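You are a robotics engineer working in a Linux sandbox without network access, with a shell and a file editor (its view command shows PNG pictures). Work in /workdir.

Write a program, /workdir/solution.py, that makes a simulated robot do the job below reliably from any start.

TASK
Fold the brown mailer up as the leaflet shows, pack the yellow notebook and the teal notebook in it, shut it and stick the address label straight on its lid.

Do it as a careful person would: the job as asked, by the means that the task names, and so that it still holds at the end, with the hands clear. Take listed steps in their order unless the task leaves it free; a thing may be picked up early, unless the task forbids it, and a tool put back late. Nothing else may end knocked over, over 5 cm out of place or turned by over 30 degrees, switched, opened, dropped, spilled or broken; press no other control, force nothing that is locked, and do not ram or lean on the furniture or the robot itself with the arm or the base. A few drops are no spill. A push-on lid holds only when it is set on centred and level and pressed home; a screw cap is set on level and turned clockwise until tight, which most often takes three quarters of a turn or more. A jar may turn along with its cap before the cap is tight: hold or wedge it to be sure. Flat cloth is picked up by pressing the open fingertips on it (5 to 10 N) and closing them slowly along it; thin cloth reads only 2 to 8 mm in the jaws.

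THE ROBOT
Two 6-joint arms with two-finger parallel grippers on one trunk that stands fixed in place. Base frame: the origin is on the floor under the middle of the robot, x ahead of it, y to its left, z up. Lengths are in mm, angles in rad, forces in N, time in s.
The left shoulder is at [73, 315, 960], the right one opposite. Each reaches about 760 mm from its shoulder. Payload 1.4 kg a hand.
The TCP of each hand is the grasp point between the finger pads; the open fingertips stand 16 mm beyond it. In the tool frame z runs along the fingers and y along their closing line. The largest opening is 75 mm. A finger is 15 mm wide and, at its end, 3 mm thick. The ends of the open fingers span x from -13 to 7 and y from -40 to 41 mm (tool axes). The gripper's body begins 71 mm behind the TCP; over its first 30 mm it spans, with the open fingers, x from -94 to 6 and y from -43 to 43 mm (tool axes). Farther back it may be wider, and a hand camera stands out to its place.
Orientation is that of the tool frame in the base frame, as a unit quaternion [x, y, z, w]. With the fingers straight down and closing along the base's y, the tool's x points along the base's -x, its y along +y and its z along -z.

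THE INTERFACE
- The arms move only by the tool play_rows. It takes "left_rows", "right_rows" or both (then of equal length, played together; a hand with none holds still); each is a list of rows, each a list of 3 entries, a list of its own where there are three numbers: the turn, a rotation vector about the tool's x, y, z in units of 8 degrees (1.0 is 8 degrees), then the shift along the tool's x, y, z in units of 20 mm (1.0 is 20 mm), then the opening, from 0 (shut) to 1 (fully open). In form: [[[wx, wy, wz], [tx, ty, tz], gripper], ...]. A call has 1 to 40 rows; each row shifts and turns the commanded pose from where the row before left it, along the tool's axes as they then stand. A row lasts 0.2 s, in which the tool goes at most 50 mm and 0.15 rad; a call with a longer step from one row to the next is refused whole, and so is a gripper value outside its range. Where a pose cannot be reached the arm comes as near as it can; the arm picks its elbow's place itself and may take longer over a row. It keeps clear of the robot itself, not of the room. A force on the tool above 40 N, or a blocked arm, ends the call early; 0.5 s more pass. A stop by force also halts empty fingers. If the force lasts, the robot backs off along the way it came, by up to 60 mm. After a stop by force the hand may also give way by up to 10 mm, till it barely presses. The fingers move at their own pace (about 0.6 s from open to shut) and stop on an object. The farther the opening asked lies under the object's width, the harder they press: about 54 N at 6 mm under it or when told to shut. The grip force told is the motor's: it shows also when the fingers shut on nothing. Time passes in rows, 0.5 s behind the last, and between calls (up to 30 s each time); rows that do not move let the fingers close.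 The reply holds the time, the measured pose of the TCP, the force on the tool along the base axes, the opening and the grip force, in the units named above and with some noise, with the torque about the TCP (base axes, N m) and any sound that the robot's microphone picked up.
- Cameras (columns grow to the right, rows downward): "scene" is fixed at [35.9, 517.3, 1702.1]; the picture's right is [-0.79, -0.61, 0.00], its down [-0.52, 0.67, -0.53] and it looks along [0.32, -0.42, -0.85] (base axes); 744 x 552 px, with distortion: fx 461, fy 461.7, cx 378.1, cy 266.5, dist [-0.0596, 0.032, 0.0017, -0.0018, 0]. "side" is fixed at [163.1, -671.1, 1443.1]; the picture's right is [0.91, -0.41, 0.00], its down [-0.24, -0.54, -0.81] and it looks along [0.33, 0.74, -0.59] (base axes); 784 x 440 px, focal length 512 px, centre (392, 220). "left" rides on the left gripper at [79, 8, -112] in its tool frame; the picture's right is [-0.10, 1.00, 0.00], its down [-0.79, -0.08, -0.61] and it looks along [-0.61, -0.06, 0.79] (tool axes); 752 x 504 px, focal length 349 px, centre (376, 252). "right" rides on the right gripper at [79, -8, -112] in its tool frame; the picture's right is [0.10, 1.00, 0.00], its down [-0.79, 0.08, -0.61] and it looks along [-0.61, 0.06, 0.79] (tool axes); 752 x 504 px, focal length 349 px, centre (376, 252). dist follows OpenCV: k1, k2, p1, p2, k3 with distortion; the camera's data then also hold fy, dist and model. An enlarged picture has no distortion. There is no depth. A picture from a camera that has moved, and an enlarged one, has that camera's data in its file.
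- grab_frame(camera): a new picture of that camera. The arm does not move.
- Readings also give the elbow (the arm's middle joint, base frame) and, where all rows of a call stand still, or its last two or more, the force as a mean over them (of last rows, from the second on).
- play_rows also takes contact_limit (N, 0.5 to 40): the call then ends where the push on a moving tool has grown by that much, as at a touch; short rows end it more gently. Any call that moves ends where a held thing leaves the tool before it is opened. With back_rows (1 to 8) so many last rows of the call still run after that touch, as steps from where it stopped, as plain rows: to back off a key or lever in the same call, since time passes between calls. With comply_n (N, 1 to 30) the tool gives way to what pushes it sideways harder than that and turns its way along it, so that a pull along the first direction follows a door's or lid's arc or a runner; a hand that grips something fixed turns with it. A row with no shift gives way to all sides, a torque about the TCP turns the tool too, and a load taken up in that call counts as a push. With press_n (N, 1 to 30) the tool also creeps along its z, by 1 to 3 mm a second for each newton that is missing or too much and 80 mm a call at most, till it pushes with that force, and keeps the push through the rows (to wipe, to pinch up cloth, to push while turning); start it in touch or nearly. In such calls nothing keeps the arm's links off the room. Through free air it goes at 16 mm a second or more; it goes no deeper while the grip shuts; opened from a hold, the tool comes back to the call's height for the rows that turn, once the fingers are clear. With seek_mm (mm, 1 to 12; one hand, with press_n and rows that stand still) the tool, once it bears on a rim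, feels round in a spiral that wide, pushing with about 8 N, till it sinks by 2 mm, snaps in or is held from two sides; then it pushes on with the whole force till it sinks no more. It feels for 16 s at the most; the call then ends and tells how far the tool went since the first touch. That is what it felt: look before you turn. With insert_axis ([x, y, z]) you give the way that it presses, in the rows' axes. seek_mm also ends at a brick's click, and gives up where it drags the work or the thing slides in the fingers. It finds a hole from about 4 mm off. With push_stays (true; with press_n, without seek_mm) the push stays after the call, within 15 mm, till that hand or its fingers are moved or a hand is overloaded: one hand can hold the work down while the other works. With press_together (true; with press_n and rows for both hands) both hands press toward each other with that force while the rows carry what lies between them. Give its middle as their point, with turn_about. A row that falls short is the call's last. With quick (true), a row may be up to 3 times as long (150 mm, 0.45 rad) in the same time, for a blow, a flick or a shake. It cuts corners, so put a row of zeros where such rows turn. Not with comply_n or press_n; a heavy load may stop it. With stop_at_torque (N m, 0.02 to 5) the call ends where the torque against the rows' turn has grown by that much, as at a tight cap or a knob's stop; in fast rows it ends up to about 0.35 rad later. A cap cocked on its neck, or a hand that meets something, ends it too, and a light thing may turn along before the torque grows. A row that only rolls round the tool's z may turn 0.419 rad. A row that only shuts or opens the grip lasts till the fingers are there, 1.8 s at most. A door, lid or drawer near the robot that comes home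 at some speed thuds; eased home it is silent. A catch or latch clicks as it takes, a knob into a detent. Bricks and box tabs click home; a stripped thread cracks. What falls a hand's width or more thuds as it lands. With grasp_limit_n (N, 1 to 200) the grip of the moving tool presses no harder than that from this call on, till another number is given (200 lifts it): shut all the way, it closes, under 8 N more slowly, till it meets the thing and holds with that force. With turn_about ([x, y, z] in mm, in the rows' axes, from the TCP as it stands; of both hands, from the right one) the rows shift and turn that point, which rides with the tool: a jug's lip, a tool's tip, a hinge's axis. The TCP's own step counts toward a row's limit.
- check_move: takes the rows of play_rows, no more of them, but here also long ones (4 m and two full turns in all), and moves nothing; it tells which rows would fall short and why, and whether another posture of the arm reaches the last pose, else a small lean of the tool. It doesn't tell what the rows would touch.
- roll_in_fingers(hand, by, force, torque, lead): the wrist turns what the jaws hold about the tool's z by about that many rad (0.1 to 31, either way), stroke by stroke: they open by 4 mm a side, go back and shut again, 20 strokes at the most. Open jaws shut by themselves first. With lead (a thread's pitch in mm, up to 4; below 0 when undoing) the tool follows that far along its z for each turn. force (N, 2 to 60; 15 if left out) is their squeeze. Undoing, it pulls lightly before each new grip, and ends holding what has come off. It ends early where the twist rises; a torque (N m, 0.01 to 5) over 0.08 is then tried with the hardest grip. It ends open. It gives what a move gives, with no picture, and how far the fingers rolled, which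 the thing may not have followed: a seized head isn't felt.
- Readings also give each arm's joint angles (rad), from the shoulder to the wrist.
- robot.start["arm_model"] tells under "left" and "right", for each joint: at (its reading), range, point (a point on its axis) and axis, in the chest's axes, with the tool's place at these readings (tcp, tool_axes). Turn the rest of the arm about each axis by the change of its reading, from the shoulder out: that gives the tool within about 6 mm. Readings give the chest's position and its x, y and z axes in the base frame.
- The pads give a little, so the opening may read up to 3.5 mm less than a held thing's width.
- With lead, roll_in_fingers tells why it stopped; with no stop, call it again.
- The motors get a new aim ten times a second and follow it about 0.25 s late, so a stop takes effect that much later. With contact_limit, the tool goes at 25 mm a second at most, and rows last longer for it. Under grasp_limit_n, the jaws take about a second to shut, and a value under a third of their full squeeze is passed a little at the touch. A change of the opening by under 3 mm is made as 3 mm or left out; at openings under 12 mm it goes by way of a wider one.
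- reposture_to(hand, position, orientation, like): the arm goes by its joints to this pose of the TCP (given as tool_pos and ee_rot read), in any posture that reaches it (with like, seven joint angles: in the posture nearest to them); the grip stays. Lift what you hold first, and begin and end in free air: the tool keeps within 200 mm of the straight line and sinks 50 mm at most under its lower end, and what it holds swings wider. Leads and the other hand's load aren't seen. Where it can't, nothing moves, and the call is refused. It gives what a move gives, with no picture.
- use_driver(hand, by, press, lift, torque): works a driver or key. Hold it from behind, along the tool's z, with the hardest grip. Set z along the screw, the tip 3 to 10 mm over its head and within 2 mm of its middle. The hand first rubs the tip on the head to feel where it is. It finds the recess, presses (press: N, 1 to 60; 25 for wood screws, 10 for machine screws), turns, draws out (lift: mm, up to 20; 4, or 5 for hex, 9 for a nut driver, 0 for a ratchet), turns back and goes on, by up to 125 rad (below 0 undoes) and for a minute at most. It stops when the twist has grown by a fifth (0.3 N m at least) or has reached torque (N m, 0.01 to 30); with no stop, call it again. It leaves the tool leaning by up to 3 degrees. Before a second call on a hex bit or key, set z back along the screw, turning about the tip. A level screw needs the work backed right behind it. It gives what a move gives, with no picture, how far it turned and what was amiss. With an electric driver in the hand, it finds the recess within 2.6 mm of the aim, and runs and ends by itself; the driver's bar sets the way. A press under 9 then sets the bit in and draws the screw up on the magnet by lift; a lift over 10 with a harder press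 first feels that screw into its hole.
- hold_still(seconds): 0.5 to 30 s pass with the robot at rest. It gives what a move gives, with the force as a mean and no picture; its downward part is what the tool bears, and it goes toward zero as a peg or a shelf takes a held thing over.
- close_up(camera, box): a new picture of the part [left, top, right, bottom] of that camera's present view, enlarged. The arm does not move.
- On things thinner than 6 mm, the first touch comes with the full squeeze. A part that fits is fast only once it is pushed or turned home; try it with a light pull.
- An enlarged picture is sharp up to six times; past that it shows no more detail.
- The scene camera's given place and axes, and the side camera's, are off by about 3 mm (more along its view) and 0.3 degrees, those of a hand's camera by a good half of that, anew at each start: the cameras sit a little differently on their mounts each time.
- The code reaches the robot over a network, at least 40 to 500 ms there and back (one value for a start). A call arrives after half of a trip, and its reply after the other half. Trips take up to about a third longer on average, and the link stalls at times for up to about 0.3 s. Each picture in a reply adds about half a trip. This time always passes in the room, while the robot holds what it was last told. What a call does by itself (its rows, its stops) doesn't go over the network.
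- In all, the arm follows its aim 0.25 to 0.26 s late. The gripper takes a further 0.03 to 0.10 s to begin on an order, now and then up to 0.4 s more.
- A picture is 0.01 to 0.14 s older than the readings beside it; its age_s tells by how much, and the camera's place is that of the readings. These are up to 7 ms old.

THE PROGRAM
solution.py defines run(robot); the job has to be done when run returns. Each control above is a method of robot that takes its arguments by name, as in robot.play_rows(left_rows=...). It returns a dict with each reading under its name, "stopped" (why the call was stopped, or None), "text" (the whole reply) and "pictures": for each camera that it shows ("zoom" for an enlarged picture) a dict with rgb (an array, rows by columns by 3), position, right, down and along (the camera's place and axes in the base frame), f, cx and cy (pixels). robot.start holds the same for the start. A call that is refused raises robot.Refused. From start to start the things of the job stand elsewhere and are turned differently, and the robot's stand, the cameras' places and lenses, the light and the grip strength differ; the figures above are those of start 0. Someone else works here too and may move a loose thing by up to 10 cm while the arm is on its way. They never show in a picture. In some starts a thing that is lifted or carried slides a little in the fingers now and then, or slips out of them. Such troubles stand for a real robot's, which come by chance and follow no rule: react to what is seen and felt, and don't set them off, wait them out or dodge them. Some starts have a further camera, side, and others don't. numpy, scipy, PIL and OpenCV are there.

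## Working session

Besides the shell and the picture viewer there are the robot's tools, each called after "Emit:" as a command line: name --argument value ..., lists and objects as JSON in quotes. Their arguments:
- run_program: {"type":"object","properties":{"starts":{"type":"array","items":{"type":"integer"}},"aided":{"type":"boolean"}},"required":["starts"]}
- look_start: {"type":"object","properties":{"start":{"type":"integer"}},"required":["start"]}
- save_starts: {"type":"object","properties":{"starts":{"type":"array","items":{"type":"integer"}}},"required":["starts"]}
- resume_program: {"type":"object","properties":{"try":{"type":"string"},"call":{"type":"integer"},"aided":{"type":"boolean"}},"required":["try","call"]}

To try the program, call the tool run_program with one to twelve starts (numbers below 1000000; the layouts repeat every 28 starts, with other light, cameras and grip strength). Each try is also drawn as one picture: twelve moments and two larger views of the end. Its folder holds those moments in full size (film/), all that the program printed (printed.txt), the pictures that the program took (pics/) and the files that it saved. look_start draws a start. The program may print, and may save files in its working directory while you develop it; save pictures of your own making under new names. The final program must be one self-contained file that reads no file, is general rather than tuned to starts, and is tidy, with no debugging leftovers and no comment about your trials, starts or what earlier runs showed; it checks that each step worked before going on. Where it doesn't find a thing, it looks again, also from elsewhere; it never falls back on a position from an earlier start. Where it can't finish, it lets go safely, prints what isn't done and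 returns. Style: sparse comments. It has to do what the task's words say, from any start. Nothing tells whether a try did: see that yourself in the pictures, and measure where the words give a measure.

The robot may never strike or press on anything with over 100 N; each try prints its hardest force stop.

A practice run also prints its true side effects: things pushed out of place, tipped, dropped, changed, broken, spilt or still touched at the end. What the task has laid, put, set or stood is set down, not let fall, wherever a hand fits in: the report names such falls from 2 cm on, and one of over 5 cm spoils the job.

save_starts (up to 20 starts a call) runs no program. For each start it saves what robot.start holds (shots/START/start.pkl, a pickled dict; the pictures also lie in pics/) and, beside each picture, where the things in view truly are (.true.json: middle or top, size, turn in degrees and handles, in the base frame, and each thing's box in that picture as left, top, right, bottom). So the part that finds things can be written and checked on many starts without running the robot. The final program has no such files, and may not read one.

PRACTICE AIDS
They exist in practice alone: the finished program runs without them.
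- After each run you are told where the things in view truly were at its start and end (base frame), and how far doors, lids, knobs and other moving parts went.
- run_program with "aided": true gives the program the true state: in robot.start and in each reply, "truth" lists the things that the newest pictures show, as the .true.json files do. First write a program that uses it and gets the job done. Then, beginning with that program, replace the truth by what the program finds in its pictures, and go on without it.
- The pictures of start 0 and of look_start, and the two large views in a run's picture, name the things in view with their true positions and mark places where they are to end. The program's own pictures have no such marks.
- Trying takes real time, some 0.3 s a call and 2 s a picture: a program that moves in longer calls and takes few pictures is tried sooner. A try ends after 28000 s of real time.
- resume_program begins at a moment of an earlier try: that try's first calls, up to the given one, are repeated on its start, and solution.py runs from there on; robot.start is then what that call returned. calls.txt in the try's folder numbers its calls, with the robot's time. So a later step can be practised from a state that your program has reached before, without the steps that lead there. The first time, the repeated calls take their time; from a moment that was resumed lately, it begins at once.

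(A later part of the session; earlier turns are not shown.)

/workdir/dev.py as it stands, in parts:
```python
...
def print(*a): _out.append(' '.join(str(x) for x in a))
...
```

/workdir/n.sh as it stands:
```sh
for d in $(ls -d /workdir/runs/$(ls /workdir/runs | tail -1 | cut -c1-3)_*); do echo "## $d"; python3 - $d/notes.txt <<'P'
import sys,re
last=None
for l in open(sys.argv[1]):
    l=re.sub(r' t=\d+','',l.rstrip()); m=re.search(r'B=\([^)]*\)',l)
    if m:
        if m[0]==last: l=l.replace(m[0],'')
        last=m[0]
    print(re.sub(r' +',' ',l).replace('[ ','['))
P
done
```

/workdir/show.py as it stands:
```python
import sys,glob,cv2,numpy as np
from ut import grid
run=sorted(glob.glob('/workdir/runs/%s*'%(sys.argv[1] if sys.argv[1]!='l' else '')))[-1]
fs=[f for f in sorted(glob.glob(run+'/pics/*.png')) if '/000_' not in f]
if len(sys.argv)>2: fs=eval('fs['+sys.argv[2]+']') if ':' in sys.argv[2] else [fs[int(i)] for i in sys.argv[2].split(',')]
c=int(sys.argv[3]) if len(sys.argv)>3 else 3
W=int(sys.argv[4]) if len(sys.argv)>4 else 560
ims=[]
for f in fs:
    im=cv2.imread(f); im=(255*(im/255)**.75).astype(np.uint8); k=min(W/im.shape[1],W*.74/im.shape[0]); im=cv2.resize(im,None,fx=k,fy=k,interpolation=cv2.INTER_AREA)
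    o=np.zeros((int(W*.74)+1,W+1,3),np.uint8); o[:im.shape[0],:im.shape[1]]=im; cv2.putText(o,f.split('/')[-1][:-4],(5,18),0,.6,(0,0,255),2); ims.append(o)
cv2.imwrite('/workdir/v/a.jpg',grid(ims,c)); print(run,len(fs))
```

Emit:
resume_program --try "043_start19" --call 61 --aided true

```text
start 19: the program ran to its end; ended at 458 s after 148 calls; force stops 0; side effects: sampler right side is still touched; sampler right inner is still touched; picture: runs/052_start19/film.png
truly, at the start (base frame, mm): brown mailer middle [400.0, 119.0, 761.0], turned 163.0 degrees; yellow notebook middle [401.0, 386.0, 815.0], turned 180.0 degrees; brown mailer inside top [399.0, 116.0, 763.0], turned 163.0 degrees; teal notebook middle [405.0, 330.0, 815.0], turned 180.0 degrees; address label middle [278.0, -277.0, 835.0], turned -113.0 degrees; brown mailer right front ear middle [309.0, 237.0, 761.0], turned to -0.0 degrees (shut 90.0, open 0.0); brown mailer right lid wing middle [249.0, -16.0, 761.0], turned to 0.0 degrees (shut 90.0, open 0.0); brown mailer right back ear middle [258.0, 74.0, 761.0], turned to 0.0 degrees (shut 90.0, open 0.0); brown mailer right outer wall middle [283.0, 156.0, 761.0], turned to 0.0 degrees (shut 90.0, open 0.0); brown mailer lid middle [349.0, -44.0, 761.0], turned to -0.0 degrees (shut 90.0, open 0.0); brown mailer right wall top middle [257.0, 164.0, 761.0], turned to 0.0 degrees (shut 90.0, open 0.0); brown mailer right inner wall middle [232.0, 172.0, 761.0], turned to 0.0 degrees (shut 90.0, open 0.0); brown mailer back wall middle [374.0, 37.0, 761.0], turned to -0.0 degrees (shut 90.0, open 0.0); brown mailer front wall middle [426.0, 202.0, 761.0], turned to 0.0 degrees (shut 90.0, open 0.0); sample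 holder middle [403.0, 358.0, 776.0], turned -85.0 degrees; brown mailer tuck flap middle [325.0, -122.0, 761.0], turned to -0.0 degrees (shut 90.0, open 0.0)
truly, at the end (base frame, mm): brown mailer middle [404.0, 27.0, 794.0], turned -87.0 degrees; yellow notebook middle [401.0, 386.0, 815.0], turned 180.0 degrees; brown mailer inside top [408.0, 28.0, 795.0], turned -87.0 degrees; teal notebook middle [405.0, 330.0, 815.0], turned 180.0 degrees; address label middle [278.0, -277.0, 835.0], turned -113.0 degrees; brown mailer right inner wall middle [407.0, -45.0, 857.0], turned to 84.0 degrees (shut 90.0, open 0.0); brown mailer right wall top middle [408.0, -68.0, 866.0], turned to 37.3 degrees (shut 90.0, open 0.0); brown mailer right outer wall middle [408.0, -69.0, 839.0], turned to 76.3 degrees (shut 90.0, open 0.0); brown mailer right front ear middle [371.0, -63.0, 838.0], turned to 88.0 degrees (shut 90.0, open 0.0); brown mailer right back ear middle [446.0, -60.0, 840.0], turned to 86.9 degrees (shut 90.0, open 0.0); brown mailer front wall middle [340.0, 29.0, 817.0], turned to 87.1 degrees (shut 90.0, open 0.0); brown mailer right lid wing middle [478.0, -48.0, 925.0], turned to 0.6 degrees (shut 90.0, open 0.0); brown mailer left front ear middle [329.0, 148.0, 790.0], turned to -12.3 degrees (shut 90.0, open 0.0); brown mailer lid middle [474.0, 54.0, 900.0], turned to 4.7 degrees (shut 90.0, open 0.0); brown mailer back wall middle [469.0, 35.0, 817.0], turned to 82.6 degrees (shut 90.0, open 0.0); brown mailer left outer wall middle [398.0, 147.0, 769.0], turned to 3.5 degrees (shut 90.0, open 0.0)
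truly, parts that move: brown mailer right front ear turns from 90 (shut) to 0 (open) degrees: -0 at the start, -26.7 to 144.6 on the way, 88 at the end; brown mailer right lid wing turns from 90 (shut) to 0 (open) degrees: 0 at the start, 0 to 0.6 on the way, 0.6 at the end; brown mailer right back ear turns from 90 (shut) to 0 (open) degrees: 0 at the start, -25.2 to 147.4 on the way, 86.9 at the end; brown mailer right outer wall turns from 90 (shut) to 0 (open) degrees: 0 at the start, 0 to 92.7 on the way, 76.3 at the end; brown mailer lid turns from 90 (shut) to 0 (open) degrees: -0 at the start, -0 to 17.9 on the way, 4.7 at the end; brown mailer right wall top turns from 90 (shut) to 0 (open) degrees: 0 at the start, 0 to 67.3 on the way, 37.3 at the end; brown mailer right inner wall turns from 90 (shut) to 0 (open) degrees: 0 at the start, 0 to 112.9 on the way, 84 at the end; brown mailer back wall turns from 90 (shut) to 0 (open) degrees: -0 at the start, -0 to 145.1 on the way, 82.6 at the end
```

```bash
cd /workdir && sh n.sh | cut -c1-190
```

```text
## /workdir/runs/052_start19
== fold_back
fit left [-0.2 -33.3 94. 50. 7. ] 12.6
pried #69 B=(404.4,119.2,162.7) lid=5 back=5 |r e=[0. -3.6 -0.3] F=[-0.5 -6.2 0.1] w=75
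let go #70 lid=0 back=-0
pried #73 tuck=1 |r e=[-7.4 -21.3 4.4] F=[0.4 0.2 0.1] w=75
let go #74 
pried #81 B=(404.4,119.6,162.9) lid=6 back=5 |r e=[0.7 -4.1 1. ] F=[-0.5 -6.1 0.1] w=75
let go #82 lid=0 back=-0
pried #85 B=(404.6,119.6,162.9) lid=16 back=23 tuck=3 |r e=[-0.6 -3. -2. ] F=[0. -3.2 -0.7] w=75
let go #86 lid=3 back=6 tuck=1
under #90 |r e=[2.4 2.9 -1. ] F=[-0.1 0.1 0.1] w=0 |l e=[0.1 -2.4 -7.4] F=[0.9 0.2 -20.3] w=0
sweep 29 lag 0 rho 202/200 R 1.3 #91 lid=12 back=20
sweep 48 lag 0 rho 196/196 R 1.5 #92 lid=17 back=36 tuck=3
sweep 68 lag 0 rho 188/187 R 1.5 #93 lid=18 back=54
sweep 88 lag -0 rho 168/166 R 1.6 #94 lid=17 back=76 tuck=2
sweep 105 lag 0 rho 138/136 R 1.5 #95 lid=15 back=95
slid #96 lid=6 back=134 |r e=[-1.6 1.6 -5.1] F=[0.5 -0.9 -5.1] w=0 |l e=[-0. -2.4 -7.4] F=[0.9 0.2 -20.3] w=0
sweep 142 lag 7 rho 32/36 R 6.0 #97 bearR=-4 back=137
sweep 147 lag 10 rho 33/36 R 6.5 #98 bearR=-9 back=140
sweep 149 lag 11 rho 34/36 R 7.2 #99 B=(404.6,119.7,162.9) bearR=-14 back=141
sweep 150 lag 11 rho 33/36 R 8.0 #100 bearR=-17 back=142
sweep 151 lag 11 rho 34/36 R 8.8 #101 bearR=-18 lid=5
sweep 152 lag 12 rho 34/36 R 9.6 #102 bearR=-21 lid=4 back=144
sweep 152 lag 11 rho 34/36 R 10.5 #103 bearR=-23 lid=3
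over #104 B=(404.8,120.0,162.6) bearR=-25 back=145 |r e=[-1.6 6.8 0.3] F=[0.2 -8.6 -12.8] w=0 |l e=[0. -2.6 -7.5] F=[0.7 1. -21.1] w=0
done 139s #109 lid=5 back=86
== fold_front
fit right [41.5 5.4 192.1 32.4 -0.4] 20.0
touch #115 bearR=-11 |l e=[2.4 0.7 -0.5] F=[0. 4.2 -0.4] w=0 |r e=[3.5 4.2 -3.4] F=[-0.2 -4.5 -26.3] w=0
sweep 32 lag -2 rho 43/42 R 5.0 #116 front=36
sweep 49 lag 9 rho 42/39 R 4.9 #117 front=45
sweep 56 lag 1 rho 40/39 R 5.6 #118 front=59
sweep 71 lag -5 rho 37/38 R 5.7 #119 B=(404.8,120.0,162.4) front=77
sweep 92 lag 0 rho 37/37 R 5.3 #120 front=90
sweep 108 lag -1 rho 36/36 R 5.3 #121 front=107
sweep 124 lag -5 rho 37/36 R 5.3 #122 front=126
sweep 145 lag 7 rho 37/36 R 4.9 #123 fearR=-4 front=137 fearL=-4
sweep 154 lag 12 rho 37/36 R 5.5 #124 fearR=-10 front=140 fearL=-10
sweep 155 lag 12 rho 38/36 R 6.4 #125 fearR=-14 front=142 fearL=-14
sweep 155 lag 13 rho 39/36 R 7.2 #126 fearR=-16 fearL=-16
sweep 155 lag 12 rho 38/36 R 8.1 #127 fearR=-18 front=143 fearL=-18
sweep 155 lag 11 rho 38/36 R 9.0 #128 fearR=-22 front=144 fearL=-22
over #129 fearR=-27 front=146 fearL=-27 |l e=[2.2 -1.1 3.4] F=[-0.5 4.3 -10.5] w=0 |r e=[3.4 4. -3.4] F=[-0.2 -4.5 -26.3] w=0
done 50s #134 B=(404.7,119.9,162.3) fearR=-12 back=85 front=87 fearL=-12
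== turn(400,35,-90)
fit left [27.1 -11.5 19.4 13. ] 3.2
fit right [-51.1 25. 13. 15.4] -20.4
fit left [0.4 -5.1 7.2 4.4] 20.0
gripped #138 B=(404.6,119.8,162.2) back=84 front=92 bearL=-11 |l e=[1.8 -0.4 -3.1] F=[-0.2 0.2 2. ] w=3
fit left [23.7 -7.5 -7.4 5.9] 20.0
gripped #147 B=(400.8,56.0,-117.1) back=82 front=93 |l e=[0.3 1.3 -3.2] F=[-0. -0.3 1.2] w=3
done 50s #154 B=(401.1,35.0,-90.2) front=87
== fold_ears(1)
fit right [147.9 33.7 218.9 0.2] 20.0
fit right [146.3 18.3 228. -0. ] 20.0
fit left [-42.1 -20.4 34.5 20.7 311.4] 20.0
ear #160 B=(401.2,35.0,-90.2) bearR=147 back=79 |r e=[-0.3 4.7 1.8] F=[-0.7 0.5 -0.9] w=0
ear #164 B=(401.4,34.8,-90.1) fearR=145 bearR=86 front=81 |r e=[0.4 -2.2 -1.3] F=[-0.6 -0.5 -0.2] w=0
done 62s #168 fearR=84
== raise_side(1)
pried #172 B=(405.0,37.4,-87.7 z765 t2) outerR=1 outerL=2 |r e=[1.6 0.6 -10.6] F=[-6.4 0.1 2.4] w=75
let go #173 B=(407.4,39.6,-86.2) back=81
pried #176 B=(407.6,39.6,-86.0) outerR=25 topR=13 innerR=12 back=79 |r e=[-3.1 0.7 -0.3] F=[-3.8 0.1 -0.5] w=75
let go #177 outerR=10 topR=1 innerR=1
under #181 B=(407.8,39.6,-86.0) |r e=[2.5 -0. -1.3] F=[-0.6 0.1 -0.5] w=0 |l e=[-5.7 -4.9 -3.9] F=[1.8 -0.2 -20.4] w=0
sweep 31 lag -0 rho 89/86 R 1.8 #182 outerR=25 topR=8 innerR=7
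sweep 52 lag -1 rho 87/84 R 1.7 #183 outerR=44 topR=11 innerR=10
sweep 73 lag -2 rho 86/85 R 1.6 #184 outerR=69 topR=8 innerR=6
sweep 90 lag -1 rho 81/80 R 1.3 #185 fearR=89 bearR=89 outerR=86
done 46s #188 
== roll_side(1)
roll 90 #189 outerR=88 topR=6 innerR=5 |r e=[-3.7 2.6 1.2] F=[-1.1 -0.5 0.5] w=52
roll 120 #190 fearR=106 bearR=104 outerR=93 topR=17 innerR=12 |r e=[-1.4 1.8 1.7] F=[-1.9 -0.1 -1.6] w=52
roll 150 #191 topR=50 |r e=[-2.5 1.9 0.5] F=[-0.7 -0.4 -1.9] w=52
roll 170 #192 topR=67 innerR=15 |r e=[-1.7 1.8 0.5] F=[-0.4 -0.5 -2. ] w=52
roll 180 #193 fearR=106 bearR=103 innerR=21 |r e=[-2. 2. 4.5] F=[-0.7 0. -4.2] w=52
wipe 0 #196 topR=66 innerR=25 |r e=[0.2 1.8 2.7] F=[-1. 0. -4.9] w=51
wipe 15 #197 fearR=103 bearR=101 topR=60 innerR=44 |r e=[0.1 1.4 4.2] F=[-1.1 0.3 -5.5] w=52
wipe 35 #198 fearR=96 bearR=96 outerR=91 topR=62 innerR=64 back=81 |r e=[-1.4 2.3 2.9] F=[-0.4 0.3 -4.3] w=35
 [199] stopped in r .. stopped in row 3 (right hand): the held thing left the tool; the commanded pose is now the measured one
wipe 55 #199 fearR=94 bearR=94 topR=61 innerR=80 |r e=None F=[-0.1 -0.4 1.5] w=27
wipe 70 #200 B=(407.8,39.8,-85.9) fearR=93 bearR=93 innerR=95 back=82 |r e=[-2.4 3.9 8.5] F=[-1. 0.4 -5. ] w=20
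shut #203 B=(407.8,40.4,-85.9) fearR=90 bearR=90 outerR=90 topR=66 innerR=113 front=83 |r e=[1.9 3.5 6.6] F=[-1.2 0.3 -4.2] w=9
done 33s #209 B=(407.4,26.6,-87.2 z794 t12) fearR=88 bearR=87 outerR=76 topR=37 innerR=84 front=87 outerL=4 topL=3
```

```bash
cd /workdir
python - <<'E'
import pickle
L=pickle.load(open('runs/052_start19/log.pkl','rb'))
for n,k,r in L:
    if r.get('stopped'): print(repr(r['stopped'])); print(r['text'][:900])
E
python show.py 052 -6: 3 560
```

```text
'stopped in row 3 (right hand): the held thing left the tool; the commanded pose is now the measured one'
t: 446.7
left_tool_pos: [373.3, 82.2, 777.2]
left_ee_rot: [-0.331, 0.929, -0.158, 0.047]
left_wrist_force: [0.1, 0.7, 0.3]
left_torque: [-0.04, -0.06, -0.04]
left_gripper_width: 0.0
left_grasp_force: 40.4
left_joint angles: [0.435, 0.531, 0.0, 2.094, 0.225, 1.412, 1.143]
left_elbow: [199.1, 235.0, 1187.8]
right_tool_pos: [410.6, -53.4, 802.7]
right_ee_rot: [-0.036, 0.988, 0.003, 0.153]
right_wrist_force: [0.1, -0.2, 0.5]
right_torque: [0.07, -0.05, 0.0]
right_gripper_width: 27.0
right_grasp_force: 1.9
right_joint angles: [0.625, 0.661, 0.0, 1.656, 0.56, 1.735, 0.531]
right_elbow: [208.0, -193.0, 1167.9]
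right joints allow a turn about the tool's z of: [1.571, -2.618]
chest position: [-0.2, -0.0, 960.1]
chest axes: [[1.0, 0.0, 0.0], [0.0, 1.0, 0.0], [0.0, 0.0, 1.0]]
stopped in row 3 (right hand): the held thing left the tool; the commanded pose is now the measured one
/workdir/runs/052_start19 6
```

View /workdir/v/a.jpg

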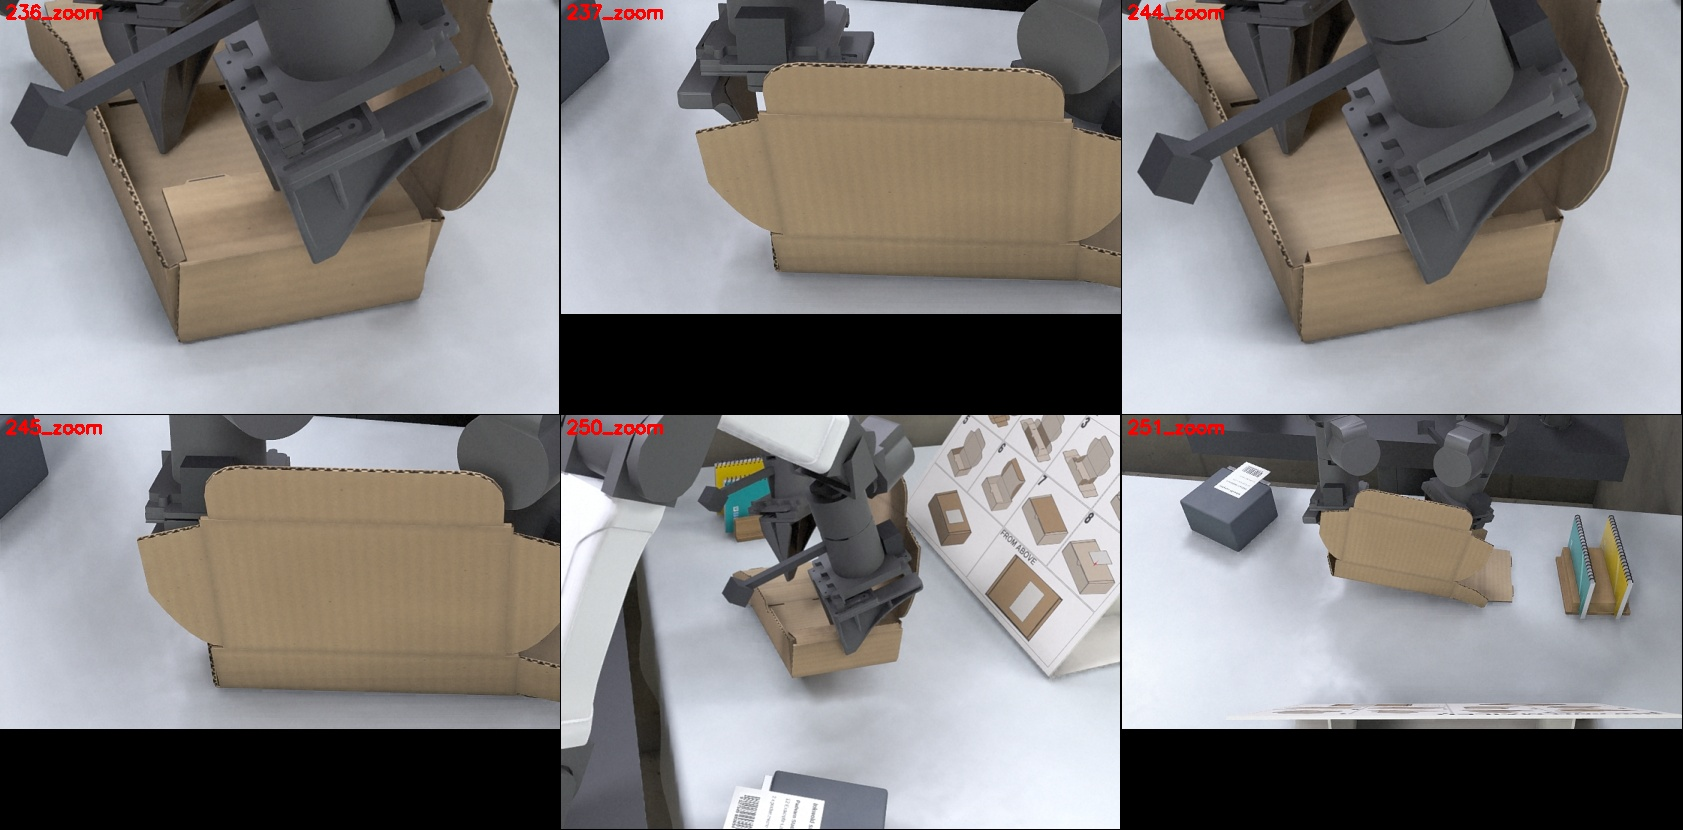

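```bash
cd /workdir && ls && wc -l *.py
```

```text
arm.py
core.py
dev.py
draw.py
job.py
lg.py
mk.py
model.py
n.sh
off.py
old
pics
plan.py
q.py
runs
shots
show.py
sight.py
solid.py
solution.py
st.py
st_front.py
st_main.py
start0
ut.py
v
vis.py
   173 arm.py
   105 core.py
   101 dev.py
    21 draw.py
   385 job.py
    17 lg.py
    13 mk.py
    37 model.py
    72 off.py
   168 plan.py
    14 q.py
    12 show.py
   182 sight.py
    87 solid.py
  1369 solution.py
     2 st.py
    40 st_front.py
     3 st_main.py
    40 ut.py
   127 vis.py
  2968 total
```

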